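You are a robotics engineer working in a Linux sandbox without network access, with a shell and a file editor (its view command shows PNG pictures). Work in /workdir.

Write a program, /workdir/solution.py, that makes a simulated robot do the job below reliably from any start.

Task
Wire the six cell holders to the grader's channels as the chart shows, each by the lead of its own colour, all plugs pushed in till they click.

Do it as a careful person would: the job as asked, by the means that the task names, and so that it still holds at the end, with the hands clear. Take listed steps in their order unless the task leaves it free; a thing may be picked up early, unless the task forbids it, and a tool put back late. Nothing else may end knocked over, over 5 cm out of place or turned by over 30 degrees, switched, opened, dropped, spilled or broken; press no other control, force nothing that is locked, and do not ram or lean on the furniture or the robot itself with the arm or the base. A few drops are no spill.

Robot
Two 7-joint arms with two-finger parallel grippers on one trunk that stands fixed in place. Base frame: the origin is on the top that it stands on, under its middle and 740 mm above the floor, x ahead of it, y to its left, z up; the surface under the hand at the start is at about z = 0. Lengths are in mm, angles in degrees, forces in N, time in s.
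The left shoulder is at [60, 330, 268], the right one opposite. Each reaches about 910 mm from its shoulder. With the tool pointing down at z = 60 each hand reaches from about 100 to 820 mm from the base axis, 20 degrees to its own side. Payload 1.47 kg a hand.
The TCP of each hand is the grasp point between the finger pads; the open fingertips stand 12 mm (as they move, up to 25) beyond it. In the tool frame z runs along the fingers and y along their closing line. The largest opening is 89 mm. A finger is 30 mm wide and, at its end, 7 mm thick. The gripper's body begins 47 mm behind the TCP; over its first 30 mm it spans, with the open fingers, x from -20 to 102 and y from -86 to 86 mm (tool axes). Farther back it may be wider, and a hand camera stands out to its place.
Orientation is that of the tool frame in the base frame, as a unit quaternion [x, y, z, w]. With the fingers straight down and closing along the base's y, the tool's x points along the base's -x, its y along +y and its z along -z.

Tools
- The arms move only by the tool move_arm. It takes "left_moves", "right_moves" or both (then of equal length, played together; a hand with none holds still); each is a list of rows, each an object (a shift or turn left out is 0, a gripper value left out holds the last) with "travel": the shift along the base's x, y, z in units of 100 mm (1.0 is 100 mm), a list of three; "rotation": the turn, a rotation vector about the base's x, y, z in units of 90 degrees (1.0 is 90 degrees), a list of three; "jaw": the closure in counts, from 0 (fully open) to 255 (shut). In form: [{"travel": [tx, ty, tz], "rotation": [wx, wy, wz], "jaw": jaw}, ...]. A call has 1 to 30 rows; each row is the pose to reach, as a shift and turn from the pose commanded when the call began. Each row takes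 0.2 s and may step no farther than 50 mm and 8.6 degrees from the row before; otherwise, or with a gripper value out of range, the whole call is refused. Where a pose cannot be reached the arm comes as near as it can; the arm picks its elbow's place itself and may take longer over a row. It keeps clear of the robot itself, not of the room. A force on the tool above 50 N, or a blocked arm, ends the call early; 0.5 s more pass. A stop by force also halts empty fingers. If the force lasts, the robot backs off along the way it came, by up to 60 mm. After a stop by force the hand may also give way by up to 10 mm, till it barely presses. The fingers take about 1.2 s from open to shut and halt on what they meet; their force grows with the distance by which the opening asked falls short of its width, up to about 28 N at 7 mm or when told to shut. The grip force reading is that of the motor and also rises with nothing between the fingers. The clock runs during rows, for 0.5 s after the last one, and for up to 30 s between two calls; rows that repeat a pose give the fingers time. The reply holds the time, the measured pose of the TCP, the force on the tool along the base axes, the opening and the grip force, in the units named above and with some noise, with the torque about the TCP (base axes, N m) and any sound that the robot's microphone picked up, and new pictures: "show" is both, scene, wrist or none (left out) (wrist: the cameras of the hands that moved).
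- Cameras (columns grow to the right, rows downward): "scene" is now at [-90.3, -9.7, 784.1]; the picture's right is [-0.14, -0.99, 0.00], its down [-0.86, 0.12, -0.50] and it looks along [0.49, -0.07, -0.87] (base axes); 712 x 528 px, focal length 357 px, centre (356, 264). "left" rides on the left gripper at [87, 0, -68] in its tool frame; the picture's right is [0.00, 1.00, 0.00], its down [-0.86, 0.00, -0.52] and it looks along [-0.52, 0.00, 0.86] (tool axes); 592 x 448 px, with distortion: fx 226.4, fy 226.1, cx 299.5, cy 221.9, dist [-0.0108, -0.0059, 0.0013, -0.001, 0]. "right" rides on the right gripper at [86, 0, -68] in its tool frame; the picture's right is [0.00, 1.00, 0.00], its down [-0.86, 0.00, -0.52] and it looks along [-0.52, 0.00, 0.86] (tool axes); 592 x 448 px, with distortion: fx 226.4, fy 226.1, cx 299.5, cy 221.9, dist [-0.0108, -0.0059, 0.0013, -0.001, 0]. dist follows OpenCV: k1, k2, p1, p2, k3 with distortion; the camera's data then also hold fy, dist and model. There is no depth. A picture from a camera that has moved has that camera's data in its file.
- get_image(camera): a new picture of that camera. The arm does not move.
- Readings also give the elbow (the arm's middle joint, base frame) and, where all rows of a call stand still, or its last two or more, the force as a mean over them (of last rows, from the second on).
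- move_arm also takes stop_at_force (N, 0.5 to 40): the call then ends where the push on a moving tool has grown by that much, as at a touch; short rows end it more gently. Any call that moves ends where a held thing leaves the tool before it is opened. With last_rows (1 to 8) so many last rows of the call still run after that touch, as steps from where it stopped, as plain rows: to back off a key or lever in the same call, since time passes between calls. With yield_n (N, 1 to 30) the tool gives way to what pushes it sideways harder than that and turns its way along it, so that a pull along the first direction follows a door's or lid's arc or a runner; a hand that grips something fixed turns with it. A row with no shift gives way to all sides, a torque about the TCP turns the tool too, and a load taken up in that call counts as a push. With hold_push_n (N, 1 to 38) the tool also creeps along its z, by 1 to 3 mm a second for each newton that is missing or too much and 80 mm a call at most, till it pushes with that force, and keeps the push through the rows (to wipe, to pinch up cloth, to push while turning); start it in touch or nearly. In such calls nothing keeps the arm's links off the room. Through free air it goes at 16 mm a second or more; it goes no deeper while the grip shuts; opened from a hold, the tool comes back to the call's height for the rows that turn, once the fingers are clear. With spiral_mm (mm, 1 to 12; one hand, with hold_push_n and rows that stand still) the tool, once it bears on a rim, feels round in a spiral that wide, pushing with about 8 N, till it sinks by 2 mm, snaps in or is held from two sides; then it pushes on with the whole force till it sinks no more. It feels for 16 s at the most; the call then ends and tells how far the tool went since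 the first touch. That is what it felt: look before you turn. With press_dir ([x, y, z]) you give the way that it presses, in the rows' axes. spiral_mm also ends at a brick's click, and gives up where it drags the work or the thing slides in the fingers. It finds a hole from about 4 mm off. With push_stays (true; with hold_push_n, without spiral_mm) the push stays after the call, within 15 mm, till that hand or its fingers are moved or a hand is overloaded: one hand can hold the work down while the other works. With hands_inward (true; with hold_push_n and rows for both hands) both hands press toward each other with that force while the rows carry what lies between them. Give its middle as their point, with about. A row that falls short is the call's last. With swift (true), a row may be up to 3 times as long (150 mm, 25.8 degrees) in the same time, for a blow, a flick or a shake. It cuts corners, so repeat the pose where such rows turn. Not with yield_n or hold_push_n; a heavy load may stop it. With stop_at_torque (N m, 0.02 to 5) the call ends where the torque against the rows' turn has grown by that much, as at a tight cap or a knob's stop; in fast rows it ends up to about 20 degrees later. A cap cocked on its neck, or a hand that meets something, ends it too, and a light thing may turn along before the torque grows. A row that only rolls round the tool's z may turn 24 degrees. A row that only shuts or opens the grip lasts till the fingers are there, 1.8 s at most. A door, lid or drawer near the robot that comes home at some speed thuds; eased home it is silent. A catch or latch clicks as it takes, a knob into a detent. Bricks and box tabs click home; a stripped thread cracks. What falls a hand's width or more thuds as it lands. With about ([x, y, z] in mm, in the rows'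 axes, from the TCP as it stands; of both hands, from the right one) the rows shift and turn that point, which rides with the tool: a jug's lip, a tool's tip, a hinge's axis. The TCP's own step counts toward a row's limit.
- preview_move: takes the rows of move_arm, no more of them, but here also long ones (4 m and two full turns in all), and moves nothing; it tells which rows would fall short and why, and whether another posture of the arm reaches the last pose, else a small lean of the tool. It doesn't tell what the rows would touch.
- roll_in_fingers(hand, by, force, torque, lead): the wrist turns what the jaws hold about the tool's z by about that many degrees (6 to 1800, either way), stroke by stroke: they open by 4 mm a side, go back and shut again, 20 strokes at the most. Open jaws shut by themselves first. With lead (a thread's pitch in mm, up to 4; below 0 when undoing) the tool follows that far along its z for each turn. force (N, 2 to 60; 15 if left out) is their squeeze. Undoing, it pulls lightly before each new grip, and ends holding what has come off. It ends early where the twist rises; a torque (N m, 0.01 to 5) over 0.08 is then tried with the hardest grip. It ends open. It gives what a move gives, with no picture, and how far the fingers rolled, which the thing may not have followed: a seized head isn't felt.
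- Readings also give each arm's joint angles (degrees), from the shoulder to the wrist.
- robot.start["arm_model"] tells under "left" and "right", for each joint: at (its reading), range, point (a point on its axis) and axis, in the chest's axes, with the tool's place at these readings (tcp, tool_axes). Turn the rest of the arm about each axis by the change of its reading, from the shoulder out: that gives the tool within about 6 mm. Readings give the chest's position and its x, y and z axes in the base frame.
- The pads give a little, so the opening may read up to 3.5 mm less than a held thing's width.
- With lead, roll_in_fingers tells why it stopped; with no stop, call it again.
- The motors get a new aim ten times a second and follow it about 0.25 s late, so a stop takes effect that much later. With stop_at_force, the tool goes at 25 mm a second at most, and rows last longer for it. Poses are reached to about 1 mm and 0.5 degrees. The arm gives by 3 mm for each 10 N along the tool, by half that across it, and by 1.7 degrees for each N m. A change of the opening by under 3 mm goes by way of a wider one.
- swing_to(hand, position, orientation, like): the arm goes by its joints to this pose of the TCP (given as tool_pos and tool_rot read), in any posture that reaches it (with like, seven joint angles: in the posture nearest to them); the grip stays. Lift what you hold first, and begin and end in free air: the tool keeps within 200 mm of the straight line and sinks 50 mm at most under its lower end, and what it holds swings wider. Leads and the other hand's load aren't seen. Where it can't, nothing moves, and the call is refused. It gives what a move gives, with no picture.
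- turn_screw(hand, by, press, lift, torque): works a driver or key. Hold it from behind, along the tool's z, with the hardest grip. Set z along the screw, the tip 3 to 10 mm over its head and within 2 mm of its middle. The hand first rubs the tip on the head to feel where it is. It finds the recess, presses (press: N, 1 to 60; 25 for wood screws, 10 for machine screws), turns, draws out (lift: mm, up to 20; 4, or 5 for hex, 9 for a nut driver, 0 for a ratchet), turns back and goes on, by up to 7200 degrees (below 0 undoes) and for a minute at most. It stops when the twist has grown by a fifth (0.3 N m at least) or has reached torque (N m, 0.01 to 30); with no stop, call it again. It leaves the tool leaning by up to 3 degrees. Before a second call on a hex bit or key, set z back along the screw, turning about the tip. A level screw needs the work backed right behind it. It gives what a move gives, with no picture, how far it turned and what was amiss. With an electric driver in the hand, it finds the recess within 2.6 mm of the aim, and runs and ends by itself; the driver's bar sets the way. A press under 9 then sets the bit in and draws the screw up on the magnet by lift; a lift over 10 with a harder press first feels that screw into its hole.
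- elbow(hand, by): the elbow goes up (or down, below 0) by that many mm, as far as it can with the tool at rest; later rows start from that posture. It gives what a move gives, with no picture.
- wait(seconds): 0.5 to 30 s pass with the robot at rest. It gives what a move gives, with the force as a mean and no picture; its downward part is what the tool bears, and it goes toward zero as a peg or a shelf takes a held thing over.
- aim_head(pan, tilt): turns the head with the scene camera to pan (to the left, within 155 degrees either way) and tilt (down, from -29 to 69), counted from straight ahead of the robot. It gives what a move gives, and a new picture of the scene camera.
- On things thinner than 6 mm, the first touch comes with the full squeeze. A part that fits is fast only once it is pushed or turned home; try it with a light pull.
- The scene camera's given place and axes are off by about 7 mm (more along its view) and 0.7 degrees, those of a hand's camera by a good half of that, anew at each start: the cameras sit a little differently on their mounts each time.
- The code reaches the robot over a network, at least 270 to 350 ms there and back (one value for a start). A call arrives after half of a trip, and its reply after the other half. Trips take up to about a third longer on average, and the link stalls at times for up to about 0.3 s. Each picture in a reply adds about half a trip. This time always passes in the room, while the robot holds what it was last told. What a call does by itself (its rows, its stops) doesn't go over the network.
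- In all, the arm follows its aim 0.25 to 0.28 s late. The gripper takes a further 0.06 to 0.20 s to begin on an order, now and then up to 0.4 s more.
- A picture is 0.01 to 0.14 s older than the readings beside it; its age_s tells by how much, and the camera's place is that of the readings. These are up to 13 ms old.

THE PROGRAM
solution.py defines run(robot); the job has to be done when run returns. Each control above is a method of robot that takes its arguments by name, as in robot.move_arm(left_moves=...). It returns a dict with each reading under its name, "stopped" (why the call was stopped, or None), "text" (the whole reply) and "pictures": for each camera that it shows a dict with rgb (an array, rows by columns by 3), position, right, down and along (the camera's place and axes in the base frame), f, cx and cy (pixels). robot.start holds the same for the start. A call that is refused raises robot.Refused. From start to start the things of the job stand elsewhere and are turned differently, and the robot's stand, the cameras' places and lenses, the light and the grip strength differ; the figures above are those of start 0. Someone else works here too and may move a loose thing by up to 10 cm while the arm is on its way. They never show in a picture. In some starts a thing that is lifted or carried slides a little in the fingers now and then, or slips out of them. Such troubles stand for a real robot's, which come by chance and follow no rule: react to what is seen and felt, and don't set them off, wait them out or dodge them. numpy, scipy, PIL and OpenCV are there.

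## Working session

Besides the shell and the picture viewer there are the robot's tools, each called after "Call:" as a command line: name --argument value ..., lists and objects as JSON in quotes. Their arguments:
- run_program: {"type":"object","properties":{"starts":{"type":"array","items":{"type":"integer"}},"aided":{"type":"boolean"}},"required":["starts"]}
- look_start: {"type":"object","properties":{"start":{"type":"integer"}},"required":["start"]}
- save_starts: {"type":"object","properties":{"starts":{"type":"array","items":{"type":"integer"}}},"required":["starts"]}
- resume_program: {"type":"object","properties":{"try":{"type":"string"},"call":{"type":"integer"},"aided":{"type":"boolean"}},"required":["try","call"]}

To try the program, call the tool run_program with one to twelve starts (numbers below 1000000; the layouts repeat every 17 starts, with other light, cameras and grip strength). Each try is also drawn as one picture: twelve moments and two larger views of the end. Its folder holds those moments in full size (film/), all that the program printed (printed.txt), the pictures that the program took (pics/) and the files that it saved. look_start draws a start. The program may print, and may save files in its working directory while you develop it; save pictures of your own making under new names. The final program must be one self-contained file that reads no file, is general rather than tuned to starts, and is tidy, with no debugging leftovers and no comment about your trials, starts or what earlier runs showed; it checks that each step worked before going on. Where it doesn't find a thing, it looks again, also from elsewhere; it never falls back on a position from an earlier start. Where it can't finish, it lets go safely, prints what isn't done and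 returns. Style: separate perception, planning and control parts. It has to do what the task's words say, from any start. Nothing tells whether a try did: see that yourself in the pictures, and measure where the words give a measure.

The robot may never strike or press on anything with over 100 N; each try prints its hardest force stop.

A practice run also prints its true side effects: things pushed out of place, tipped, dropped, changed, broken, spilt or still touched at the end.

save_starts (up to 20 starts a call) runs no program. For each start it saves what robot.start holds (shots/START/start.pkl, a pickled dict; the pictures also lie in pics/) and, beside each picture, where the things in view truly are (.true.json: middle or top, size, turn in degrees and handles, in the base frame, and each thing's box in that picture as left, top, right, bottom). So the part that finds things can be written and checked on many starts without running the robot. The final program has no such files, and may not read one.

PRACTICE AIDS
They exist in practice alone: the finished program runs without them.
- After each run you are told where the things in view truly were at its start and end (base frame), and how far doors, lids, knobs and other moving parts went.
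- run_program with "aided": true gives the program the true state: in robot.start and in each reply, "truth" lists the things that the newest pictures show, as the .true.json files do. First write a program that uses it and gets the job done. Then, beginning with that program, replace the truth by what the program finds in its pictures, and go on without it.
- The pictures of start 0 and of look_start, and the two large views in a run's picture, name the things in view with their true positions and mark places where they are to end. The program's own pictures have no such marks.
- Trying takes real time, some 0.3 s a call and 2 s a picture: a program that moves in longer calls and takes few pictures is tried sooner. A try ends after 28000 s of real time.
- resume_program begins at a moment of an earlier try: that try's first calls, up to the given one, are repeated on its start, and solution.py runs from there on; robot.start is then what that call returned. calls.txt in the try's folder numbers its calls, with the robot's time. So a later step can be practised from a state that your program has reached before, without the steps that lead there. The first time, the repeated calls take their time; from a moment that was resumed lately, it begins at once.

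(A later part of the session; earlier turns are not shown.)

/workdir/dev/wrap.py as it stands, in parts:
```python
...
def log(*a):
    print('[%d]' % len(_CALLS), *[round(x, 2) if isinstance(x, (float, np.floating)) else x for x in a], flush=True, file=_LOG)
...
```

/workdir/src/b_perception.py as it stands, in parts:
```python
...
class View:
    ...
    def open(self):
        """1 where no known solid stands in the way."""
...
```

Call:
run_program --starts '[0,1,2,3,4,5,6,7,8,9,10,11]' --aided true

```text
start 0: the program ran to its end; ended at 1133 s after 381 calls; force stops 0; side effects: none; picture: runs/020_start0/film.png
truly, at the start (base frame, mm): red lead middle [374.0, 93.0, 3.0]; red plug middle [319.0, -47.0, 7.0], turned 90.0 degrees; red plug middle [358.0, -56.0, 7.0], turned 74.0 degrees; white lead middle [295.0, -369.0, 3.0]; white plug middle [303.0, -219.0, 7.0], turned 101.0 degrees; white plug middle [342.0, -226.0, 7.0], turned 47.0 degrees; blue lead middle [249.0, 168.0, 3.0]; blue plug middle [171.0, 39.0, 7.0], turned 90.0 degrees; blue plug middle [208.0, 24.0, 7.0], turned 94.0 degrees; yellow lead middle [387.0, -288.0, 3.0]; yellow plug middle [376.0, -139.0, 7.0], turned 86.0 degrees; yellow plug middle [416.0, -141.0, 7.0], turned 41.0 degrees; green lead middle [235.0, 170.0, 4.0]; green plug middle [273.0, 28.0, 7.0], turned -65.0 degrees; green plug middle [311.0, 40.0, 7.0], turned 54.0 degrees; purple lead middle [261.0, -199.0, 3.0]
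truly, at the end (base frame, mm): red lead middle [390.0, 107.0, 20.0]; red plug middle [430.0, 261.0, 36.0], turned -85.0 degrees; red plug middle [430.0, 9.0, 36.0], turned -91.0 degrees; white lead middle [289.0, 110.0, 20.0]; white plug middle [430.0, 194.0, 36.0], turned -171.0 degrees; white plug middle [431.0, 52.0, 36.0], turned -87.0 degrees; blue lead middle [364.0, 26.0, 24.0]; blue plug middle [430.0, 124.0, 36.0], turned 98.0 degrees; blue plug middle [430.0, -76.0, 36.0], turned 176.0 degrees; yellow lead middle [310.0, -171.0, 16.0]; yellow plug middle [430.0, -34.0, 36.0], turned 62.0 degrees; yellow plug middle [430.0, -235.0, 36.0], turned 94.0 degrees; green lead middle [393.0, -82.0, 31.0]; green plug middle [430.0, -119.0, 36.0], turned -30.0 degrees; green plug middle [376.0, -35.0, 37.0], turned -96.0 degrees; purple lead middle [323.0, -245.0, 13.0]
Not done: the green plug of its holder (too many attempts were needed).
real 2631 cpu 112 calls 381 clock 1133.0

start 1: the program ran to its end; ended at 928 s after 319 calls; force stops 0; side effects: none; picture: runs/020_start1/film.png
truly, at the start (base frame, mm): red lead middle [355.0, 51.0, 3.0]; red plug middle [332.0, -97.0, 7.0], turned 103.0 degrees; red plug middle [372.0, -97.0, 7.0], turned -133.0 degrees; white lead middle [281.0, -336.0, 3.0]; white plug middle [287.0, -185.0, 7.0], turned 0.0 degrees; white plug middle [324.0, -195.0, 7.0], turned -21.0 degrees; blue lead middle [260.0, 49.0, 3.0]; blue plug middle [180.0, -77.0, 7.0], turned -179.0 degrees; blue plug middle [215.0, -96.0, 7.0], turned 51.0 degrees; yellow lead middle [349.0, -365.0, 3.0]; yellow plug middle [364.0, -216.0, 7.0], turned 76.0 degrees; yellow plug middle [402.0, -225.0, 7.0], turned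 31.0 degrees; green lead middle [269.0, 141.0, 4.0]; green plug middle [300.0, 4.0, 7.0], turned -71.0 degrees; green plug middle [345.0, 5.0, 7.0], turned -58.0 degrees; purple lead middle [240.0, -419.0, 3.0]
truly, at the end (base frame, mm): red lead middle [348.0, 95.0, 14.0]; red plug middle [430.0, 213.0, 37.0], turned 1.0 degrees; red plug middle [430.0, -41.0, 36.0], turned 22.0 degrees; white lead middle [362.0, -27.0, 28.0]; white plug middle [430.0, 142.0, 36.0], turned -88.0 degrees; white plug middle [430.0, 2.0, 36.0], turned -91.0 degrees; blue lead middle [348.0, 9.0, 22.0]; blue plug middle [430.0, -126.0, 36.0], turned -31.0 degrees; blue plug middle [431.0, 75.0, 37.0], turned 44.0 degrees; yellow lead middle [293.0, -189.0, 13.0]; yellow plug middle [431.0, -84.0, 36.0], turned -66.0 degrees; yellow plug middle [430.0, -285.0, 36.0], turned -144.0 degrees; green lead middle [294.0, -261.0, 30.0]; green plug middle [430.0, -170.0, 36.0], turned 33.0 degrees; green plug middle [430.0, -354.0, 37.0], turned -90.0 degrees; purple lead middle [342.0, -302.0, 18.0]
All six leads are plugged in as the chart shows.
real 2006 cpu 84 calls 319 clock 928.0

start 2: the program ran to its end; ended at 931 s after 305 calls; force stops 0; side effects: none; picture: runs/020_start2/film.png
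truly, at the start (base frame, mm): red lead middle [396.0, 172.0, 3.0]; red plug middle [373.0, 31.0, 7.0], turned -72.0 degrees; red plug middle [411.0, 21.0, 7.0], turned 96.0 degrees; white lead middle [382.0, -203.0, 3.0]; white plug middle [301.0, -83.0, 7.0], turned 123.0 degrees; white plug middle [333.0, -60.0, 7.0], turned 127.0 degrees; blue lead middle [310.0, 130.0, 3.0]; blue plug middle [213.0, 15.0, 7.0], turned 63.0 degrees; blue plug middle [247.0, -6.0, 7.0], turned -7.0 degrees; yellow lead middle [409.0, -296.0, 4.0]; yellow plug middle [363.0, -161.0, 7.0], turned 111.0 degrees; yellow plug middle [400.0, -145.0, 7.0], turned 128.0 degrees; green lead middle [289.0, 231.0, 3.0]; green plug middle [279.0, 83.0, 7.0], turned -78.0 degrees; green plug middle [324.0, 85.0, 7.0], turned -57.0 degrees; purple lead middle [301.0, -290.0, 3.0]
truly, at the end (base frame, mm): red lead middle [308.0, 153.0, 22.0]; red plug middle [430.0, 10.0, 36.0], turned 54.0 degrees; red plug middle [430.0, 263.0, 37.0], turned -90.0 degrees; white lead middle [382.0, -203.0, 3.0]; white plug middle [301.0, -83.0, 7.0], turned 125.0 degrees; white plug middle [333.0, -60.0, 7.0], turned 123.0 degrees; blue lead middle [354.0, 51.0, 18.0]; blue plug middle [430.0, 125.0, 37.0], turned 45.0 degrees; blue plug middle [430.0, -76.0, 37.0], turned 32.0 degrees; yellow lead middle [297.0, -115.0, 17.0]; yellow plug middle [430.0, -34.0, 36.0], turned 135.0 degrees; yellow plug middle [430.0, -235.0, 37.0], turned -90.0 degrees; green lead middle [331.0, 58.0, 12.0]; green plug middle [431.0, -119.0, 36.0], turned 0.0 degrees; green plug middle [370.0, 69.0, 7.0], turned -81.0 degrees; purple lead middle [350.0, -309.0, 26.0]
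Not done: the white plug of its holder, the white plug of channel 1, the green plug of its holder (too many attempts were needed).
real 1997 cpu 116 calls 305 clock 931.0

start 3: the program ran to its end; ended at 917 s after 315 calls; force stops 0; side effects: none; picture: runs/020_start3/film.png
truly, at the start (base frame, mm): red lead middle [404.0, 106.0, 3.0]; red plug middle [370.0, -25.0, 7.0], turned 40.0 degrees; red plug middle [404.0, -46.0, 7.0], turned 77.0 degrees; white lead middle [307.0, -230.0, 3.0]; white plug middle [282.0, -83.0, 7.0], turned 114.0 degrees; white plug middle [322.0, -81.0, 7.0], turned 60.0 degrees; blue lead middle [110.0, 77.0, 3.0]; blue plug middle [180.0, -55.0, 7.0], turned 127.0 degrees; blue plug middle [213.0, -32.0, 7.0], turned 94.0 degrees; yellow lead middle [393.0, -288.0, 3.0]; yellow plug middle [362.0, -141.0, 7.0], turned 94.0 degrees; yellow plug middle [402.0, -138.0, 7.0], turned 49.0 degrees; green lead middle [258.0, 158.0, 3.0]; green plug middle [271.0, 9.0, 7.0], turned 116.0 degrees; green plug middle [310.0, 18.0, 7.0], turned 73.0 degrees; purple lead middle [200.0, -283.0, 3.0]
truly, at the end (base frame, mm): red lead middle [362.0, 119.0, 36.0]; red plug middle [430.0, 10.0, 37.0], turned 72.0 degrees; red plug middle [431.0, 263.0, 36.0], turned -14.0 degrees; white lead middle [321.0, 71.0, 32.0]; white plug middle [430.0, 52.0, 36.0], turned 17.0 degrees; white plug middle [430.0, 193.0, 37.0], turned -153.0 degrees; blue lead middle [301.0, 46.0, 24.0]; blue plug middle [430.0, -76.0, 36.0], turned -94.0 degrees; blue plug middle [430.0, 125.0, 36.0], turned 36.0 degrees; yellow lead middle [326.0, -199.0, 14.0]; yellow plug middle [429.0, -35.0, 36.0], turned 91.0 degrees; yellow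 plug middle [431.0, -235.0, 36.0], turned 92.0 degrees; green lead middle [359.0, -151.0, 32.0]; green plug middle [430.0, -304.0, 37.0], turned -13.0 degrees; green plug middle [430.0, -119.0, 36.0], turned -81.0 degrees; purple lead middle [354.0, -299.0, 20.0]
All six leads are plugged in as the chart shows.
real 2019 cpu 87 calls 315 clock 917.3

start 4: the program ran to its end; ended at 993 s after 339 calls; force stops 0; side effects: none; picture: runs/020_start4/film.png
truly, at the start (base frame, mm): red lead middle [323.0, -13.0, 3.0]; red plug middle [260.0, -149.0, 7.0], turned 66.0 degrees; red plug middle [299.0, -155.0, 7.0], turned 89.0 degrees; white lead middle [267.0, -410.0, 8.0]; white plug middle [244.0, -255.0, 7.0], turned -6.0 degrees; white plug middle [288.0, -270.0, 7.0], turned -79.0 degrees; blue lead middle [174.0, 17.0, 3.0]; blue plug middle [121.0, -123.0, 7.0], turned 72.0 degrees; blue plug middle [159.0, -133.0, 7.0], turned 162.0 degrees; yellow lead middle [311.0, -402.0, 12.0]; yellow plug middle [328.0, -257.0, 7.0], turned 173.0 degrees; yellow plug middle [367.0, -263.0, 7.0], turned 167.0 degrees; green lead middle [181.0, 63.0, 5.0]; green plug middle [259.0, -60.0, 7.0], turned -51.0 degrees; green plug middle [293.0, -39.0, 7.0], turned 130.0 degrees; purple lead middle [251.0, -331.0, 5.0]
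truly, at the end (base frame, mm): red lead middle [288.0, 82.0, 29.0]; red plug middle [378.0, -90.0, 36.0], turned 101.0 degrees; red plug middle [380.0, 163.0, 37.0], turned -90.0 degrees; white lead middle [261.0, -406.0, 5.0]; white plug middle [261.0, -258.0, 7.0], turned -111.0 degrees; white plug middle [283.0, -259.0, 7.0], turned -100.0 degrees; blue lead middle [269.0, -40.0, 20.0]; blue plug middle [381.0, 25.0, 37.0], turned 30.0 degrees; blue plug middle [380.0, -176.0, 37.0], turned -6.0 degrees; yellow lead middle [312.0, -304.0, 28.0]; yellow plug middle [380.0, -134.0, 36.0], turned 92.0 degrees; yellow plug middle [380.0, -335.0, 37.0], turned -164.0 degrees; green lead middle [184.0, 66.0, 4.0]; green plug middle [263.0, -59.0, 7.0], turned -60.0 degrees; green plug middle [290.0, -39.0, 7.0], turned -50.0 degrees; purple lead middle [296.0, -361.0, 24.0]
Not done: the white plug of its holder, the white plug of channel 1, the green plug of channel 5, the green plug of its holder (too many attempts were needed).
real 2051 cpu 131 calls 339 clock 993.1

start 5: the program ran to its end; ended at 609 s after 229 calls; force stops 0; side effects: none; picture: runs/020_start5/film.png
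truly, at the start (base frame, mm): red lead middle [373.0, 94.0, 6.0]; red plug middle [375.0, -42.0, 7.0], turned -140.0 degrees; red plug middle [414.0, -48.0, 7.0], turned 58.0 degrees; white lead middle [250.0, -196.0, 4.0]; white plug middle [224.0, -50.0, 7.0], turned 74.0 degrees; white plug middle [264.0, -49.0, 7.0], turned 101.0 degrees; blue lead middle [284.0, 166.0, 3.0]; blue plug middle [195.0, 45.0, 7.0], turned -14.0 degrees; blue plug middle [230.0, 26.0, 7.0], turned -62.0 degrees; yellow lead middle [343.0, -340.0, 3.0]; yellow plug middle [351.0, -190.0, 7.0], turned 78.0 degrees; yellow plug middle [391.0, -198.0, 7.0], turned 34.0 degrees; green lead middle [348.0, 215.0, 3.0]; green plug middle [304.0, 73.0, 7.0], turned -132.0 degrees; green plug middle [343.0, 66.0, 7.0], turned 60.0 degrees; purple lead middle [203.0, -339.0, 3.0]
truly, at the end (base frame, mm): red lead middle [376.0, 149.0, 26.0]; red plug middle [430.0, 11.0, 36.0], turned -81.0 degrees; red plug middle [430.0, 262.0, 37.0], turned 26.0 degrees; white lead middle [249.0, -192.0, 6.0]; white plug middle [223.0, -50.0, 7.0], turned -3.0 degrees; white plug middle [264.0, -49.0, 7.0], turned 84.0 degrees; blue lead middle [338.0, 75.0, 22.0]; blue plug middle [431.0, 125.0, 37.0], turned 32.0 degrees; blue plug middle [430.0, -76.0, 37.0], turned 20.0 degrees; yellow lead middle [319.0, -133.0, 28.0]; yellow plug middle [431.0, -34.0, 36.0], turned 116.0 degrees; yellow plug middle [428.0, -236.0, 36.0], turned 64.0 degrees; green lead middle [350.0, 211.0, 3.0]; green plug middle [329.0, 63.0, 7.0], turned -103.0 degrees; green plug middle [343.0, 66.0, 7.0], turned -62.0 degrees; purple lead middle [271.0, -272.0, 8.0]
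Not done: the white plug of its holder, the white plug of channel 1, the green plug of channel 5, the green plug of its holder, the purple plug of its holder (too many attempts were needed).
real 1388 cpu 73 calls 229 clock 609.0

start 6: the program ran to its end; ended at 1082 s after 373 calls; force stops 0; side effects: none; picture: runs/020_start6/film.png
truly, at the start (base frame, mm): red lead middle [370.0, 75.0, 4.0]; red plug middle [310.0, -61.0, 7.0], turned 31.0 degrees; red plug middle [349.0, -56.0, 7.0], turned 87.0 degrees; white lead middle [294.0, -299.0, 4.0]; white plug middle [280.0, -150.0, 7.0], turned 55.0 degrees; white plug middle [320.0, -151.0, 7.0], turned -117.0 degrees; blue lead middle [276.0, 152.0, 4.0]; blue plug middle [199.0, 23.0, 7.0], turned -79.0 degrees; blue plug middle [235.0, 9.0, 7.0], turned 72.0 degrees; yellow lead middle [381.0, -281.0, 3.0]; yellow plug middle [362.0, -132.0, 7.0], turned 89.0 degrees; yellow plug middle [402.0, -133.0, 7.0], turned 44.0 degrees; green lead middle [255.0, 169.0, 4.0]; green plug middle [307.0, 30.0, 7.0], turned -60.0 degrees; green plug middle [343.0, 47.0, 7.0], turned 173.0 degrees; purple lead middle [259.0, -281.0, 4.0]
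truly, at the end (base frame, mm): red lead middle [352.0, 183.0, 30.0]; red plug middle [429.0, 10.0, 35.0], turned 116.0 degrees; red plug middle [431.0, 263.0, 37.0], turned -45.0 degrees; white lead middle [322.0, 76.0, 21.0]; white plug middle [430.0, 53.0, 37.0], turned 178.0 degrees; white plug middle [430.0, 193.0, 37.0], turned -157.0 degrees; blue lead middle [310.0, 46.0, 18.0]; blue plug middle [430.0, 125.0, 36.0], turned 63.0 degrees; blue plug middle [430.0, -75.0, 36.0], turned -100.0 degrees; yellow lead middle [319.0, -80.0, 16.0]; yellow plug middle [429.0, -33.0, 36.0], turned 13.0 degrees; yellow plug middle [431.0, -235.0, 36.0], turned 84.0 degrees; green lead middle [328.0, -234.0, 29.0]; green plug middle [430.0, -304.0, 37.0], turned 89.0 degrees; green plug middle [431.0, -120.0, 36.0], turned -90.0 degrees; purple lead middle [321.0, -279.0, 19.0]
Not done: the last check (too many attempts were needed).
real 2315 cpu 110 calls 373 clock 1081.9

start 7: the program ran to its end; ended at 1161 s after 364 calls; force stops 0; side effects: none; picture: runs/020_start7/film.png
truly, at the start (base frame, mm): red lead middle [279.0, 9.0, 3.0]; red plug middle [246.0, -134.0, 7.0], turned 79.0 degrees; red plug middle [286.0, -139.0, 7.0], turned 52.0 degrees; white lead middle [309.0, -394.0, 4.0]; white plug middle [239.0, -261.0, 7.0], turned 21.0 degrees; white plug middle [274.0, -250.0, 7.0], turned 2.0 degrees; blue lead middle [127.0, 30.0, 3.0]; blue plug middle [162.0, -116.0, 7.0], turned 113.0 degrees; blue plug middle [200.0, -102.0, 7.0], turned 79.0 degrees; yellow lead middle [329.0, -357.0, 4.0]; yellow plug middle [317.0, -214.0, 7.0], turned -72.0 degrees; yellow plug middle [358.0, -205.0, 7.0], turned 111.0 degrees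; green lead middle [299.0, 109.0, 3.0]; green plug middle [299.0, -41.0, 7.0], turned 117.0 degrees; green plug middle [338.0, -36.0, 7.0], turned 68.0 degrees; purple lead middle [192.0, -354.0, 3.0]
truly, at the end (base frame, mm): red lead middle [325.0, 36.0, 35.0]; red plug middle [380.0, -91.0, 36.0], turned 145.0 degrees; red plug middle [381.0, 163.0, 36.0], turned 59.0 degrees; white lead middle [272.0, -236.0, 39.0]; white plug middle [380.0, -48.0, 37.0], turned 175.0 degrees; white plug middle [134.0, -450.0, 7.0], turned 139.0 degrees; blue lead middle [285.0, -45.0, 24.0]; blue plug middle [380.0, 25.0, 37.0], turned -26.0 degrees; blue plug middle [381.0, -176.0, 37.0], turned 26.0 degrees; yellow lead middle [281.0, -261.0, 34.0]; yellow plug middle [380.0, -134.0, 36.0], turned 48.0 degrees; yellow plug middle [380.0, -335.0, 36.0], turned -56.0 degrees; green lead middle [335.0, -231.0, 31.0]; green plug middle [380.0, -219.0, 35.0], turned -153.0 degrees; green plug middle [380.0, -403.0, 36.0], turned -66.0 degrees; purple lead middle [250.0, -356.0, 28.0]
Not done: the white plug of its holder (too many attempts were needed).
real 2630 cpu 114 calls 364 clock 1160.3

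start 8: the program ran to its end; ended at 1090 s after 369 calls; force stops 1, the hardest at 50 N; side effects: none; picture: runs/020_start8/film.png
truly, at the start (base frame, mm): red lead middle [401.0, 100.0, 3.0]; red plug middle [352.0, -37.0, 7.0], turned 68.0 degrees; red plug middle [389.0, -50.0, 7.0], turned 68.0 degrees; white lead middle [302.0, -301.0, 3.0]; white plug middle [284.0, -152.0, 7.0], turned 164.0 degrees; white plug middle [324.0, -154.0, 7.0], turned -71.0 degrees; blue lead middle [299.0, 105.0, 3.0]; blue plug middle [254.0, -38.0, 7.0], turned 73.0 degrees; blue plug middle [293.0, -44.0, 7.0], turned 88.0 degrees; yellow lead middle [348.0, -267.0, 4.0]; yellow plug middle [355.0, -120.0, 7.0], turned 146.0 degrees; yellow plug middle [394.0, -123.0, 7.0], turned 151.0 degrees; green lead middle [357.0, 276.0, 3.0]; green plug middle [301.0, 145.0, 7.0], turned -96.0 degrees; green plug middle [350.0, 118.0, 7.0], turned -52.0 degrees; purple lead middle [263.0, -346.0, 4.0]
truly, at the end (base frame, mm): red lead middle [377.0, 147.0, 20.0]; red plug middle [431.0, 10.0, 36.0], turned 94.0 degrees; red plug middle [431.0, 263.0, 37.0], turned 63.0 degrees; white lead middle [296.0, 117.0, 25.0]; white plug middle [430.0, 52.0, 36.0], turned -177.0 degrees; white plug middle [431.0, 194.0, 37.0], turned -142.0 degrees; blue lead middle [339.0, 65.0, 23.0]; blue plug middle [430.0, -76.0, 36.0], turned 77.0 degrees; blue plug middle [430.0, 125.0, 37.0], turned 41.0 degrees; yellow lead middle [292.0, -138.0, 12.0]; yellow plug middle [430.0, -34.0, 36.0], turned -85.0 degrees; yellow plug middle [430.0, -235.0, 36.0], turned 93.0 degrees; green lead middle [294.0, 43.0, 21.0]; green plug middle [430.0, -119.0, 37.0],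 turned 89.0 degrees; green plug middle [350.0, 118.0, 7.0], turned -8.0 degrees; purple lead middle [347.0, -244.0, 25.0]
Not done: the green plug of its holder (too many attempts were needed).
real 2112 cpu 101 calls 369 clock 1089.6

start 9: the program ran to its end; ended at 1031 s after 339 calls; force stops 0; side effects: none; picture: runs/020_start9/film.png
truly, at the start (base frame, mm): red lead middle [390.0, 146.0, 3.0]; red plug middle [363.0, 4.0, 7.0], turned 90.0 degrees; red plug middle [402.0, -5.0, 7.0], turned 85.0 degrees; white lead middle [340.0, -179.0, 3.0]; white plug middle [245.0, -64.0, 7.0], turned 149.0 degrees; white plug middle [279.0, -43.0, 7.0], turned 77.0 degrees; blue lead middle [271.0, 146.0, 3.0]; blue plug middle [173.0, 32.0, 7.0], turned 122.0 degrees; blue plug middle [207.0, 10.0, 7.0], turned 133.0 degrees; yellow lead middle [401.0, -236.0, 4.0]; yellow plug middle [373.0, -98.0, 7.0], turned 109.0 degrees; yellow plug middle [410.0, -84.0, 7.0], turned 84.0 degrees; green lead middle [295.0, 240.0, 4.0]; green plug middle [287.0, 89.0, 7.0], turned -85.0 degrees; green plug middle [329.0, 95.0, 7.0], turned 122.0 degrees; purple lead middle [266.0, -349.0, 3.0]
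truly, at the end (base frame, mm): red lead middle [386.0, 166.0, 18.0]; red plug middle [430.0, 10.0, 36.0], turned 124.0 degrees; red plug middle [430.0, 263.0, 37.0], turned -8.0 degrees; white lead middle [295.0, 116.0, 19.0]; white plug middle [430.0, 52.0, 37.0], turned 148.0 degrees; white plug middle [430.0, 194.0, 37.0], turned 165.0 degrees; blue lead middle [332.0, 18.0, 24.0]; blue plug middle [430.0, -76.0, 36.0], turned 3.0 degrees; blue plug middle [430.0, 124.0, 36.0], turned 70.0 degrees; yellow lead middle [376.0, -174.0, 29.0]; yellow plug middle [430.0, -34.0, 36.0], turned 88.0 degrees; yellow plug middle [430.0, -235.0, 36.0], turned 21.0 degrees; green lead middle [349.0, -139.0, 20.0]; green plug middle [430.0, -119.0, 37.0], turned -7.0 degrees; green plug middle [430.0, -304.0, 37.0], turned -26.0 degrees; purple lead middle [344.0, -303.0, 17.0]
All six leads are plugged in as the chart shows.
real 2133 cpu 110 calls 339 clock 1031.0

start 10: the program ran to its end; ended at 979 s after 365 calls; force stops 0; side effects: none; picture: runs/020_start10/film.png
truly, at the start (base frame, mm): red lead middle [372.0, 156.0, 3.0]; red plug middle [335.0, 10.0, 7.0], turned 88.0 degrees; red plug middle [375.0, 6.0, 7.0], turned 69.0 degrees; white lead middle [162.0, -125.0, 3.0]; white plug middle [237.0, 5.0, 7.0], turned 74.0 degrees; white plug middle [268.0, -20.0, 7.0], turned 20.0 degrees; blue lead middle [195.0, 272.0, 3.0]; blue plug middle [190.0, 122.0, 7.0], turned 97.0 degrees; blue plug middle [230.0, 126.0, 7.0], turned 64.0 degrees; yellow lead middle [390.0, -248.0, 3.0]; yellow plug middle [369.0, -103.0, 7.0], turned 107.0 degrees; yellow plug middle [409.0, -97.0, 7.0], turned 74.0 degrees; green lead middle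 [331.0, 230.0, 3.0]; green plug middle [275.0, 91.0, 7.0], turned 86.0 degrees; green plug middle [314.0, 81.0, 7.0], turned 59.0 degrees; purple lead middle [242.0, -286.0, 3.0]
truly, at the end (base frame, mm): red lead middle [347.0, 199.0, 20.0]; red plug middle [430.0, 60.0, 36.0], turned 44.0 degrees; red plug middle [431.0, 313.0, 36.0], turned 158.0 degrees; white lead middle [304.0, 167.0, 14.0]; white plug middle [431.0, 103.0, 36.0], turned -160.0 degrees; white plug middle [431.0, 244.0, 36.0], turned -140.0 degrees; blue lead middle [324.0, 128.0, 22.0]; blue plug middle [431.0, 175.0, 36.0], turned 119.0 degrees; blue plug middle [429.0, -26.0, 36.0], turned 85.0 degrees; yellow lead middle [293.0, -101.0, 12.0]; yellow plug middle [428.0, 16.0, 35.0], turned 10.0 degrees; yellow plug middle [430.0, -185.0, 36.0], turned 96.0 degrees; green lead middle [371.0, -84.0, 32.0]; green plug middle [430.0, -69.0, 36.0], turned -108.0 degrees; green plug middle [430.0, -253.0, 36.0], turned -69.0 degrees; purple lead middle [331.0, -234.0, 16.0]
All six leads are plugged in as the chart shows.
real 2083 cpu 95 calls 365 clock 979.3

start 11: the program ran to its end; ended at 1134 s after 388 calls; force stops 0; side effects: none; picture: runs/020_start11/film.png
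truly, at the start (base frame, mm): red lead middle [318.0, 42.0, 3.0]; red plug middle [372.0, -98.0, 7.0], turned 125.0 degrees; red plug middle [407.0, -78.0, 7.0], turned -15.0 degrees; white lead middle [300.0, -273.0, 3.0]; white plug middle [272.0, -124.0, 7.0], turned 107.0 degrees; white plug middle [312.0, -127.0, 7.0], turned 84.0 degrees; blue lead middle [182.0, 161.0, 3.0]; blue plug middle [170.0, 12.0, 7.0], turned 87.0 degrees; blue plug middle [210.0, 14.0, 7.0], turned 87.0 degrees; yellow lead middle [395.0, -368.0, 3.0]; yellow plug middle [352.0, -225.0, 7.0], turned 98.0 degrees; yellow plug middle [391.0, -219.0, 7.0], turned 54.0 degrees; green lead middle [256.0, 207.0, 3.0]; green plug middle [295.0, 62.0, 7.0], turned -67.0 degrees; green plug middle [332.0, 78.0, 7.0], turned 117.0 degrees; purple lead middle [210.0, -371.0, 3.0]
truly, at the end (base frame, mm): red lead middle [339.0, 98.0, 23.0]; red plug middle [430.0, -39.0, 36.0], turned -58.0 degrees; red plug middle [430.0, 213.0, 37.0], turned 84.0 degrees; white lead middle [293.0, 63.0, 22.0]; white plug middle [430.0, 3.0, 36.0], turned 106.0 degrees; white plug middle [431.0, 143.0, 36.0], turned -88.0 degrees; blue lead middle [297.0, -8.0, 23.0]; blue plug middle [431.0, -126.0, 36.0], turned 113.0 degrees; blue plug middle [430.0, 75.0, 36.0], turned 37.0 degrees; yellow lead middle [304.0, -140.0, 21.0]; yellow plug middle [428.0, -83.0, 36.0], turned 88.0 degrees; yellow plug middle [429.0, -284.0, 36.0], turned 69.0 degrees; green lead middle [253.0, -165.0, 14.0]; green plug middle [430.0, -169.0, 36.0], turned 8.0 degrees; green plug middle [257.0, -223.0, 12.0], turned -61.0 degrees; purple lead middle [311.0, -320.0, 15.0]
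Not done: the green plug of its holder (too many attempts were needed).
real 2425 cpu 112 calls 388 clock 1134.2
```

```bash
cd /workdir; cat > tmp/rounds.py <<'E'
# one line per round
import re,sys,glob
def rounds(d):
    out=[];cur=None
    for l in open(d+'/log.txt'):
        m=re.match(r'\[(\d+)\] (.*)',l)
        if not m: continue
        n,t=m.group(1),re.sub(r' +',' ',m.group(2).replace('np.float64','')).replace('[ ','[')
        r=lambda x:'%d'%round(float(x))
        if t.startswith('task'):
            m=re.match(r'task (\w+) (\w+) \[(\S+) (\S+) .*?\] (\S+) (\w+) \[.*?\] (\S+) (\S+)',t)
            cur=['%s %s %s(%s,%s,%s) %s>%s'%(n,m[1][0],m[2][:3],r(m[3]),r(m[4]),r(m[5]),m[6][0],r(m[7]))]; out.append(cur)
        elif cur is None: continue
        elif t.startswith('close look'):
            m=re.match(r'close look \[\S+ \S+ (\S+) ?\] \S+ dip (\S+) (\S+) (\S+)',t); cur.append('@%s'%n+(' dip%s'%r(m[2]) if abs(float(m[2]))>1 else '')+(' z%s'%r(m[1]) if float(m[1])>9 else '')+(' b%s/%s'%(m[3],m[4]) if float(m[3])<.8 else ''))
        elif t.startswith('grasp'):
            m=re.match(r'grasp \[\S+ \S+ (\S+) ?\] opening (\S+) z \S+ sweep (\S+) hindrance (\S+) direct (\S+)',t)
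            cur.append(' '.join(x for x in ['roll%s'%r(m[1]) if abs(float(m[1]))>1 else '','sw%s'%r(m[3]) if float(m[3]) else '','h%s'%r(m[4]) if float(m[4])>.5 else '','' if m[5]=='True' else 'INDIRECT'] if x))
        elif t.startswith('gripped'): cur.append('g'+t.split()[1])
        elif t.startswith('held'):
            m=re.match(r'held (\S+) (\(.*?\)|None)',t); cur.append(m[2].replace(' ',''))
        elif t.startswith('pushed'): cur.append('OK' if 'snap' in t else 'NOCLICK'+t[6:t.index(']')+1])
        elif t.startswith('SETBACK'): cur.append('!!'+t[8:])
        elif t.startswith('cable gripped'): cur.append('g'+t.split()[2])
        elif t.startswith('cable'): cur.append('@%s '%n+('None' if 'None' in t else 'h'+r(t.rstrip(')').split(',')[-1])))
        elif t.startswith('pull'): cur.append('pull'+r(sum(float(x)**2 for x in re.findall(r'-?[\d.]+',t))**.5))
        elif t.startswith('HEARD'): cur.append('<%s>'%t[6:30])
        elif t.startswith('STOPPED'): cur.append('*' if 'changed' in t else '<<%s>>'%t[8:90])
        elif t.startswith('gap'):
            p=t.split()
            if abs(float(p[2]))>1.6 or min(map(float,p[4:6]))<.6: cur.append('gap%s:%s/%s/%s'%(p[1],p[2],p[4],p[5]))
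        elif t.startswith(('lay aside','sits','pressed','END','tuck','shift','note')): cur.append(t[:50])
    return [' '.join(x for x in c if x) for c in out]
if __name__=='__main__':
  for a in sys.argv[1:]:
    for d in sorted(glob.glob('/workdir/runs/%s*'%a) if '_' not in a else ['/workdir/runs/'+a],key=lambda d:int(d.split('start')[1])):
        print('==',d[14:])
        for l in rounds(d):
            if '-a' in sys.argv or not re.fullmatch(r'\d+ P \S+ \S+ @\d+( roll-?\d+)?( \*)? g1[234]\.\d \(-?[0-3]\.\d+,-?\d\.0\) OK',l): print(' ',l)
E
python tmp/rounds.py 020
```

```text
== 020_start0
  56 P red(358,-57,-105) r>4 @59 sw25 * !!something is under the fingers
  66 P red(320,-47,-102) r>4 @69 sw50 h3 * !!something is under the fingers
  75 P pur(262,-50,123) l>8 @79 sw5 g13.4 (0.25,1.0) OK
  157 D red(376,18,-102) l>76 @162 h0 * g3.6
  179 P red(228,-86,-126) r>4 @183 dip5 g13.2 (0.75,8.0) OK
  218 P whi(342,-226,78) r>3 @222 sw10 g12.8 (-0.5,-1.0) OK
  241 P whi(301,-218,66) l>1 @245 h1 g12.9 (0.0,1.0) OK
  261 P gre(318,60,-111) r>7 @265 dip5 sw55 * !!something is under the fingers
  273 D gre(277,205,-43) r>164 @276 h1 * !!something is under the fingers
  283 P gre(324,57,-108) r>7 @286 b0.68/0.68 sw40 g13.1 (-4.75,3.0) NOCLICK [2.4 -0.1 -3.8] (0.5,3.0) NOCLICK [2.1 0. -2.9] lay aside [299.1 -91.4 30.3]
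  317 P gre(374,0,-33) r>7 @320 roll12 h3 * !!something is under the fingers
  326 P gre(297,-95,-123) r>7 @329 dip15 z10 g13.5 (1.0,3.0) OK
  345 P gre(379,-8,-33) r>10 @349 h5 g13.1 * pull2 !!the lead is caught
  364 P gre(367,-28,156) r>10 @367 dip30 z17 h3 g13.3 pull3 * !!the lead is caught END [0, 1, 2, 3, 4, 5, 6, 7, 8, 9, 11] failed 7
== 020_start1
  178 P pur(222,-27,126) r>8 @182 h1 g13.2 (0.25,4.0) OK
  200 D pur(248,-330,173) r>92 @203 h0 * g3.5 pull2 !!the lead is caught
  263 P gre(353,13,-84) r>10 @268 b0.16/0.45 !!the plug is no longer there
  273 D gre(302,97,44) l>148 @276 h0 g2.8
  292 P gre(296,38,93) r>10 @296 h1 g13.1 (0.5,0.0) OK END [0, 1, 2, 3, 4, 5, 6, 7, 8, 9, 10, 11] failed 
== 020_start2
  38 D red(396,218,-46) l>204 @42 h8 !!the cable does not lie free there
  43 D red(398,218,-45) l>204 @46 h6 !!the cable does not lie free there
  47 D red(351,242,12) l>260 @50 h6 !!the cable does not lie free there
  51 D red(398,218,-46) l>204 @54 h9 !!the cable does not lie free there
  55 D red(359,243,-1) l>252 @59 h7 !!the cable does not lie free there
  82 P yel(410,-141,60) r>9 @86 roll19 h5 !!cables lie about the plug
  87 D yel(326,-215,11) l>116 @91 h0 g3.1
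  108 P yel(159,8,123) r>9 @112 dip5 z10 g13.3 (2.5,9.0) OK
  128 P pur(250,-148,117) l>8 @132 roll-25 g14.4 (-4.25,-5.0) sits badly lay aside [270. -229.1 35.9]
  151 D red(400,218,-46) l>204 @154 h7 !!the cable does not lie free there
  194 D red(350,185,-30) r>196 @197 h0 g3.4
  213 P red(261,26,-90) l>0 @217 dip15 z11 g13.4 (-0.75,7.0) OK
  275 P gre(369,71,-84) r>7 @278 sw20 h1 * !!something is under the fingers
  285 P gre(294,71,-117) r>7 @288 sw15 g13.0 (-1.0,0.0) OK END [0, 2, 4, 5, 6, 7, 8, 9, 11] failed 8
== 020_start3
  98 P pur(203,-134,75) l>8 @102 sw20 g12.9 (-1.0,1.0) OK
  183 P whi(280,-84,93) l>3 @187 dip-5 g12.9 (0.5,2.0) OK
  204 P whi(322,-81,99) l>1 @207 dip-5 sw60 g13.1 (-0.5,1.0) OK
  245 P gre(269,5,-57) r>10 @249 b0.75/0.34 sw60 h6 !!cables lie about the plug
  251 D gre(359,101,136) l>260 @255 h0 * g3.5 * pull3 !!the lead is caught *
  269 P gre(309,4,-117) r>10 @273 sw50 INDIRECT g13.2 lay aside [278.7 -59.4 25.4]
  287 P gre(258,-63,147) r>10 @290 dip5 g12.8 (1.0,6.0) OK gap3:1.75/1.0/0.96 gap5:1.75/1.0/0.95 gap11:-2.0/1.0/0.83 END [0, 1, 2, 3, 4, 5, 6, 7, 8, 9, 10, 11] failed 
== 020_start4
  39 P yel(359,-260,93) r>9 @42 dip-5 roll19 * g14.5 (0.25,-4.0) NOCLICK [-8.1 0.9 0.2] None lay aside [205.3 -481.9 29.5] *
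  64 P yel(201,-477,96) r>9 @67 dip5 g12.6 (0.75,4.0) OK
  105 P red(299,-155,-99) r>0 @108 roll32 h5 !!cables lie about the plug
  109 D red(314,-88,-108) l>68 @114 h0 g3.1 * pull1 * pull3 !!the lead is caught *
  128 D red(290,16,-91) r>180 @132 h0 g3.2 * pull3 !!the lead is caught
  144 P red(299,-155,-93) r>0 @147 roll32 h5 <<stopped in row 1 (right hand): the held thing left the tool; the commanded pose is>> g0.1 !!the fingers did not close on the plug alone
  156 D red(321,8,-104) l>164 @162 h0 * g3.5
  181 P red(321,7,-87) r>0 @185 * !!something is under the fingers
  194 P red(298,32,117) l>0 @197 b-0.04/0.56 !!the plug is no longer there
  198 P red(314,-3,-66) r>0 @202 roll-19 h2 g14.1 (-2.0,0.0) OK
  240 D pur(191,-282,124) l>76 @243 h0 !!the grasp is out of reach
  252 P pur(149,-218,126) l>11 @255 roll7 INDIRECT g13.6 lay aside [201.5 -178.3 28.5] *
  330 P gre(263,-59,-60) r>7 @333 roll7 h25 !!cables lie about the plug
  334 P gre(290,-38,-51) r>7 @337 roll-7 h7 !!cables lie about the plug END [0, 2, 4, 5, 6, 8, 9, 11] failed 9
== 020_start5
  150 P pur(220,-187,63) r>11 @154 roll-32 g0.0 !!the fingers did not close on the plug alone
  162 D pur(249,-362,168) r>220 @165 h0 !!the grasp is out of reach
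  173 P pur(218,-185,63) r>11 @176 roll-32 h1 <<stopped in row 1 (right hand): the held thing left the tool; the commanded pose is>> g0.2 !!the fingers did not close on the plug alone
  186 D pur(178,-259,87) l>84 !!the left arm cannot get there
  194 D pur(196,-328,125) l>156 @197 h0 !!the left arm cannot get there !!the left arm cannot get there !!the left arm cannot get there !!the left arm cannot get there !!the left arm cannot get there !!the left arm cannot get there !!the left arm cannot get there !!the left arm cannot get there !!the left arm cannot get there END [0, 2, 4, 5, 6, 8, 9] failed 5
== 020_start6
  74 P red(348,-57,-84) l>0 @78 b0.71/0.64 sw60 g13.3 * pull1 * pull1 * pull1 * pull3 !!the lead is caught
  100 D red(345,4,-95) l>60 @104 h0 g2.8 * pull2 !!the lead is caught *
  114 D red(364,115,-101) l>172 @118 h0 g3.0
  136 P red(355,80,-54) l>0 @139 roll7 h9 * g13.1 (0.25,0.0) OK
  234 P gre(341,46,-54) r>7 @237 b0.61/0.46 roll-28 h14 !!cables lie about the plug
  238 P whi(280,-150,90) l>3 @242 dip-5 g13.0 (-3.0,6.0) OK
  258 P whi(325,-149,84) l>1 @261 dip-5 sw25 g12.7 (-0.5,1.0) OK
  279 D gre(272,167,-63) r>148 @283 h0 g3.2 * pull3 !!the lead is caught
  298 P gre(251,93,-27) l>7 @302 dip-5 roll-19 h6 * !!something is under the fingers
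  309 P gre(314,58,12) l>7 @312 b0.73/0.37 sw40 h25 !!cables lie about the plug
  313 P gre(251,94,-30) l>7 @316 dip5 roll-19 h8 * g13.1 (-1.25,-2.0) OK
  333 D gre(200,56,43) l>124 @336 h0 * g3.2 *
  351 P gre(257,-107,-27) r>10 @356 dip5 z10 sw30 h1 g12.6 (0.0,5.0) OK END [0, 1, 2, 3, 4, 5, 6, 7, 8, 9, 10, 11] failed 
== 020_start7
  40 P yel(361,-205,96) r>9 @44 roll19 g14.1 * pull3 * !!the lead is caught
  56 D yel(350,-337,48) r>140 @60 h0 g3.8
  78 P yel(219,-186,135) r>9 @81 dip10 z11 g13.0 (-2.25,9.0) OK
  135 P gre(299,-42,-81) r>7 @138 h1 g12.9 (-1.25,1.0) OK
  152 P gre(341,-25,-99) r>10 @155 roll12 h1 INDIRECT * g13.3 lay aside [270.9 -15.4 27.7] *
  167 P gre(255,-18,180) r>10 @170 dip15 z12 g12.8 (-1.5,4.0) OK
  207 D pur(207,-447,132) r>244 @211 h0 * g3.7
  226 P pur(324,-262,-81) r>11 @230 dip5 roll-12 g13.0 (-3.0,8.0) OK
  285 D whi(255,-448,110) r>236 @290 h1 * g3.7 *
  308 P whi(268,-394,135) r>3 @311 dip10 z12 !!the plug has no room
  312 D whi(329,-583,102) r>228 @316 h0 g3.5
  332 P whi(132,-546,-147) r>3 @335 h2 * g13.1 (-1.0,1.0) OK
  352 D whi(281,-282,-162) r>228 @356 h5 !!the cable does not lie free there
  358 D whi(217,-350,-126) l>132 @362 h13 !!the cable does not lie free there END [0, 2, 3, 4, 5, 6, 7, 8, 9, 10, 11] failed 4
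== 020_start8
  112 P blu(294,-46,-108) r>2 @115 dip-5 h1 g13.3 (-1.75,6.0) OK
  172 P pur(224,-192,99) l>8 @175 roll-28 h1 !!the left arm cannot get there
  180 P gre(300,129,78) l>7 @183 b0.77/0.51 sw55 h28 !!cables lie about the plug
  184 P pur(224,-192,99) r>8 @188 roll28 h1 !!the right arm cannot get there
  194 P pur(236,-155,105) l>8 @198 roll32 g0.0 !!the fingers did not close on the plug alone
  207 D pur(252,-240,112) r>84 @211 h0 * g3.6
  231 P pur(168,-253,177) l>8 @235 h7 g13.6 !!the lead is caught
  251 D pur(284,-296,153) r>124 @256 h0 <<stopped in row 4 (right hand): the force on the tool passed its limit at 50 N (the>> g3.6 *
  289 D pur(267,-255,159) r>84 @293 h0 * g3.4
  327 D gre(319,211,-104) l>76 @332 h0 * g3.6
  349 P gre(243,214,171) l>7 @352 g13.2 (-1.0,1.0) OK END [0, 1, 2, 3, 4, 5, 6, 7, 8, 9, 11] failed 5
== 020_start9
  39 D red(395,112,-65) r>100 @42 h0 g3.8
  95 P yel(410,-84,117) r>9 @99 roll22 * g14.4 (-5.0,3.0) sits badly lay aside [214.5 -188.7 34.2]
  114 P yel(223,-193,-90) r>9 @117 g18.0 !!the fingers did not close on the plug alone
  125 P yel(277,-149,-60) r>9 @129 dip-15 z10 g12.8 (0.5,3.0) OK
  226 P gre(314,79,126) l>7 @230 dip10 b0.78/0.41 sw40 g13.2 None lay aside [269.7 -190.6 25.5] *
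  246 P gre(260,-173,-84) r>7 @250 dip5 g13.3 (-0.75,3.0) OK
  304 P whi(279,-41,138) l>1 @307 h3 g13.4 (-1.75,0.0) OK gap8:-1.25/1.0/0.11 pressed 8 0.0 12.8 [-0. 0.8 -0.4] [] END [0, 1, 2, 3, 4, 5, 6, 7, 8, 9, 10, 11] failed 
== 020_start10
  122 P pur(219,-137,78) r>11 @126 b0.64/0.72 sw40 g13.1 * pull4 !!the lead is caught
  140 D pur(204,-213,90) l>76 @144 h0 * g3.6
  162 P pur(294,-239,-33) r>11 @167 dip5 z10 g12.9 (2.75,2.0) OK
  250 P gre(315,74,-129) l>10 @254 b0.72/0.79 sw60 * !!something is under the fingers
  262 P gre(324,79,-132) l>10 @265 b0.7/0.78 sw60 * !!something is under the fingers
  273 P gre(358,92,-111) l>10 @276 b0.64/0.63 sw40 * g12.4 (-0.5,3.0) OK
  316 P whi(268,-21,54) l>1 @320 b0.63/0.9 sw45 g12.8 (-1.0,34.0) sits badly lay aside [327.2 295.3 26.4] * pull3 !!the lead is caught *
  337 P whi(400,261,57) l>1 @341 dip5 h2 g13.4 (0.75,0.0) OK gap5:2.25/1.0/0.89 gap6:2.25/1.0/0.9 END [0, 1, 2, 3, 4, 5, 6, 7, 8, 9, 10, 11] failed 
== 020_start11
  100 P pur(258,-231,78) r>8 @103 h1 g13.0 (0.25,0.0) OK
  121 P pur(217,-219,63) r>11 @124 sw20 g13.2 pull3 !!the lead is caught
  138 D pur(242,-383,153) r>196 @141 h0 * g3.1 pull1
  160 P pur(224,-249,135) r>11 @163 !!the plug has no room
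  164 P pur(224,-248,135) l>11 @168 INDIRECT g13.2 lay aside [169.7 -110.1 26. ]
  245 P whi(311,-128,81) l>3 @249 roll7 h1 g13.1 pull2 !!the lead is caught
  263 P whi(269,-121,78) l>3 @266 dip-5 roll-7 g13.6 (-3.75,-1.0) OK
  303 P gre(293,61,-69) r>7 @306 b0.75/0.6 h28 !!cables lie about the plug
  307 D gre(255,154,-66) r>100 @310 h0 g2.7 *
  346 D gre(237,114,70) l>84 @349 h0 * g3.0
  367 P gre(198,72,69) r>10 @371 dip5 sw45 g13.3 (7.5,45.0) sits badly lay aside [250.7 -221.4 19.5] END [0, 1, 2, 3, 4, 5, 6, 7, 8, 9, 11] failed 4
```

```bash
cd /workdir && python tmp/look.py tmp/a.png runs/020_start0:59,69,265 runs/020_start2:278 runs/020_start10:254,265; cat tmp/calls.py; python tmp/calls.py 020_start0 60 66; python tmp/calls.py 020_start0 70 75;  python tmp/calls.py 020_start2 279 284; python tmp/calls.py 020_start10 255 261
```

```text
# calls.py RUN from to
exec(open('/workdir/tmp/lib.py').read())
L=RunLog(sys.argv[1]); a,b=int(sys.argv[2]),int(sys.argv[3])
for n in range(a,min(b,len(L.calls))+1):
    name,kw,r=L.calls[n-1]
    side='left' if 'left_moves' in kw else 'right' if 'right_moves' in kw else None
    if side is None: print(n,name,kw); continue
    rows=kw[side+'_moves']; p=L.pose(n,side)
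    print(n,side[0],'t%.0f'%r['clock'],len(rows),'rows last',np.array(rows[-1].get('travel',[0,0,0]))*100,np.array(rows[-1].get('rotation',[0,0,0]))*90,rows[-1].get('jaw'),{k:v for k,v in kw.items() if 'moves' not in k and k not in('press_dir',) and v!='none'},'->',p.origin,Arm(side,level_frame([60,330*SIDES[side],268],0)).angles(p),'w',r[side+'_width'],'F',r[side+'_force'],r.get('heard') or '',(r['stopped'] or '')[:int(os.environ.get('W',60))], np.array(r[side+'_joint angles']).round().astype(int) if os.environ.get('J') else '')
    if os.environ.get('T'): print('    ',r['text'][:int(os.environ['T'])])
60 r t184 3 rows last [ 56.   -9.7 -47.8] [0.1 0.1 0.3] 175 {} -> [354.  -74.6  77.3] [-105.     0.1    0.1] w 28.1 F [-0.1, -0.7, -0.6]   
61 r t185 2 rows last [ -0.4   0.9 -34.9] [ 0.1  0.1 -0. ] None {} -> [353.1 -72.6  42. ] [-105.    -0.3   -0. ] w 28.1 F [0.5, 0.2, -0.2]   
62 r t186 1 rows last [ 0.5 -1.1  0.4] [-0.3  0.  -0. ] None {} -> [354.2 -73.5  42.2] [-105.     0.1    0.2] w 28.1 F [-0.4, 0.9, -0.4]   
63 r t188 4 rows last [ -0.6  -0.2 -15.8] [ 0.2  0.1 -0. ] None {'stop_at_force': 5} -> [354.5 -73.6  25. ] [-105.     0.1    0.1] w 28.1 F [-0.2, -0.6, 0.5]   
64 r t190 5 rows last [ 5.6 24.1  1.4] [ 0.1  0.1 -0. ] None {'stop_at_force': 5} -> [354.8 -68.4  25.3] [-105.     0.1   -0.2] w 28.1 F [-0.7, 0.8, 1.2]  stopped in row 3 (right hand): the force on the tool changed 
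65 r t191 4 rows last [  0.    0.  104.7] [0. 0. 0.] None {} -> [356.7 -68.9 131.2] [-105.    -0.2   -0. ] w 28.1 F [0.1, -0.8, 0.4]   
66 r t196 17 rows last [-38.4  14.6 120.7] [  6.3   4.8 104.8] 0 {'show': 'wrist'} -> [316.  -54.2 251.6] [-0.1 -7.1 -0. ] w 88.6 F [0.2, 0.1, -0.3]   
70 r t212 3 rows last [ 47.1 -30.4 -44.6] [ 0.  -0.3 -2.8] 198 {} -> [309.  -87.7  78.7] [-105.2   -0.2   -0.1] w 20.3 F [-0.1, -0.1, -0.3]   
71 r t214 2 rows last [ -0.5  -0.4 -33.3] [-0.3 -0.   0.2] None {} -> [307.8 -87.8  44.9] [-104.8   -0.1    0.2] w 19.3 F [0.3, 0.5, 0.2]   
72 r t215 4 rows last [  0.7  -0.3 -15.5] [-0.   0.3 -0.2] None {'stop_at_force': 5} -> [308.9 -88.4  30.1] [-105.2   -0.    -0.3] w 19.3 F [0.6, 0.8, 1.8]   
73 r t217 11 rows last [12.6 48.6 -0.7] [-0.1 -0.2  0.2] None {'stop_at_force': 5} -> [311.3 -76.7  28.2] [-105.2    0.3   -0.4] w 19.3 F [-0.4, 0.4, 1.0]  stopped in row 5 (right hand): the force on the tool changed 
74 r t219 4 rows last [  0.    0.  101.8] [0. 0. 0.] None {} -> [310.9 -77.2 131.8] [-105.2    0.1    0.2] w 19.3 F [0.6, 0.7, -0.9]   
75 r t223 18 rows last [  7.4  22.9 120.1] [  6.4   5.2 105.1] 0 {'show': 'wrist'} -> [319.6 -53.9 251. ] [ 0.1 -7.   0.1] w 88.7 F [0.4, -1.0, 0.2]   
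279 r t867 3 rows last [ 54.7  14.2 -47.7] [0.2 0.  2.8] 198 {} -> [372.1  54.9  80.9] [-81.1  -0.1   0.1] w 19.8 F [-0.9, 0.7, -0.3]   
280 r t868 2 rows last [ -0.    2.5 -38.2] [-0.1  0.1  0.1] None {} -> [374.1  55.1  39.5] [-81.1   0.    0.2] w 19.8 F [0.3, -0.7, -0.2]   
281 r t869 1 rows last [-2.   2.3  3.2] [-0.   0.2  0.1] None {} -> [371.9  58.5  41.6] [-81.2  -0.1   0.1] w 19.8 F [0.9, 1.1, -0.3]   
282 r t870 1 rows last [ 0.2 -1.1  1.1] [-0.1  0.1  0.2] None {} -> [371.6  57.6  42.3] [-80.6  -0.2  -0.5] w 19.8 F [0.0, 0.1, 0.1]   
283 r t872 4 rows last [  0.5  -0.2 -15.6] [-0.1 -0.5 -0.4] None {'stop_at_force': 5} -> [370.9  60.3  29. ] [-81.1   0.4  -0.1] w 20.0 F [0.1, -0.7, 1.2]  stopped in row 4 (right hand): the force on the tool changed 
284 r t874 4 rows last [  0.   0. 101.] [ 0.  0. -0.] None {} -> [371.2  60.9 130.4] [-81.2   0.3   0.2] w 19.6 F [0.1, -0.3, 0.0]   
255 l t684 4 rows last [-89.6 -21.6 -47.6] [-0.4 -0.  -0.2] 175 {} -> [278.4  33.6  78.3] [50.8 -0.1  0. ] w 28.0 F [0.5, 0.5, -0.1]   
256 l t686 2 rows last [  4.1  -0.4 -36.5] [ 0.  -0.1  0.2] None {} -> [285.9  33.4  40.4] [50.8 -0.1  0. ] w 28.0 F [0.3, -0.3, -0.9]   
257 l t687 1 rows last [-3.4 -0.2  1.4] [ 0.  -0.1  0.2] None {} -> [283.6  32.4  41.6] [51.3 -0.1  0. ] w 28.0 F [0.5, -0.1, -0.5]   
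258 l t688 1 rows last [-1.1  0.8  0.2] [ 0.  -0.1 -0.3] None {} -> [282.5  34.1  42.3] [50.7  0.2 -0.4] w 28.0 F [0.2, -0.4, 0.3]   
259 l t689 4 rows last [  0.   -0.9 -16.5] [0.1 0.4 0.3] None {'stop_at_force': 5} -> [283.7  31.9  25.1] [51.3 -0.1  0.3] w 28.0 F [-0.3, 0.6, 1.3]   
260 l t691 13 rows last [36.6 48.   0.7] [-0.1 -0.3 -0.3] None {'stop_at_force': 5} -> [295.1  49.3  24.9] [51.2 -0.2  0.2] w 28.0 F [-0.4, -0.2, 0.6]  stopped in row 6 (left hand): the force on the tool changed  
261 l t693 4 rows last [  0.    0.  105.1] [-0. -0.  0.] None {} -> [296.7  48.8 130.2] [51.1 -0.2 -0.1] w 28.0 F [0.2, 0.4, -0.4]   
```

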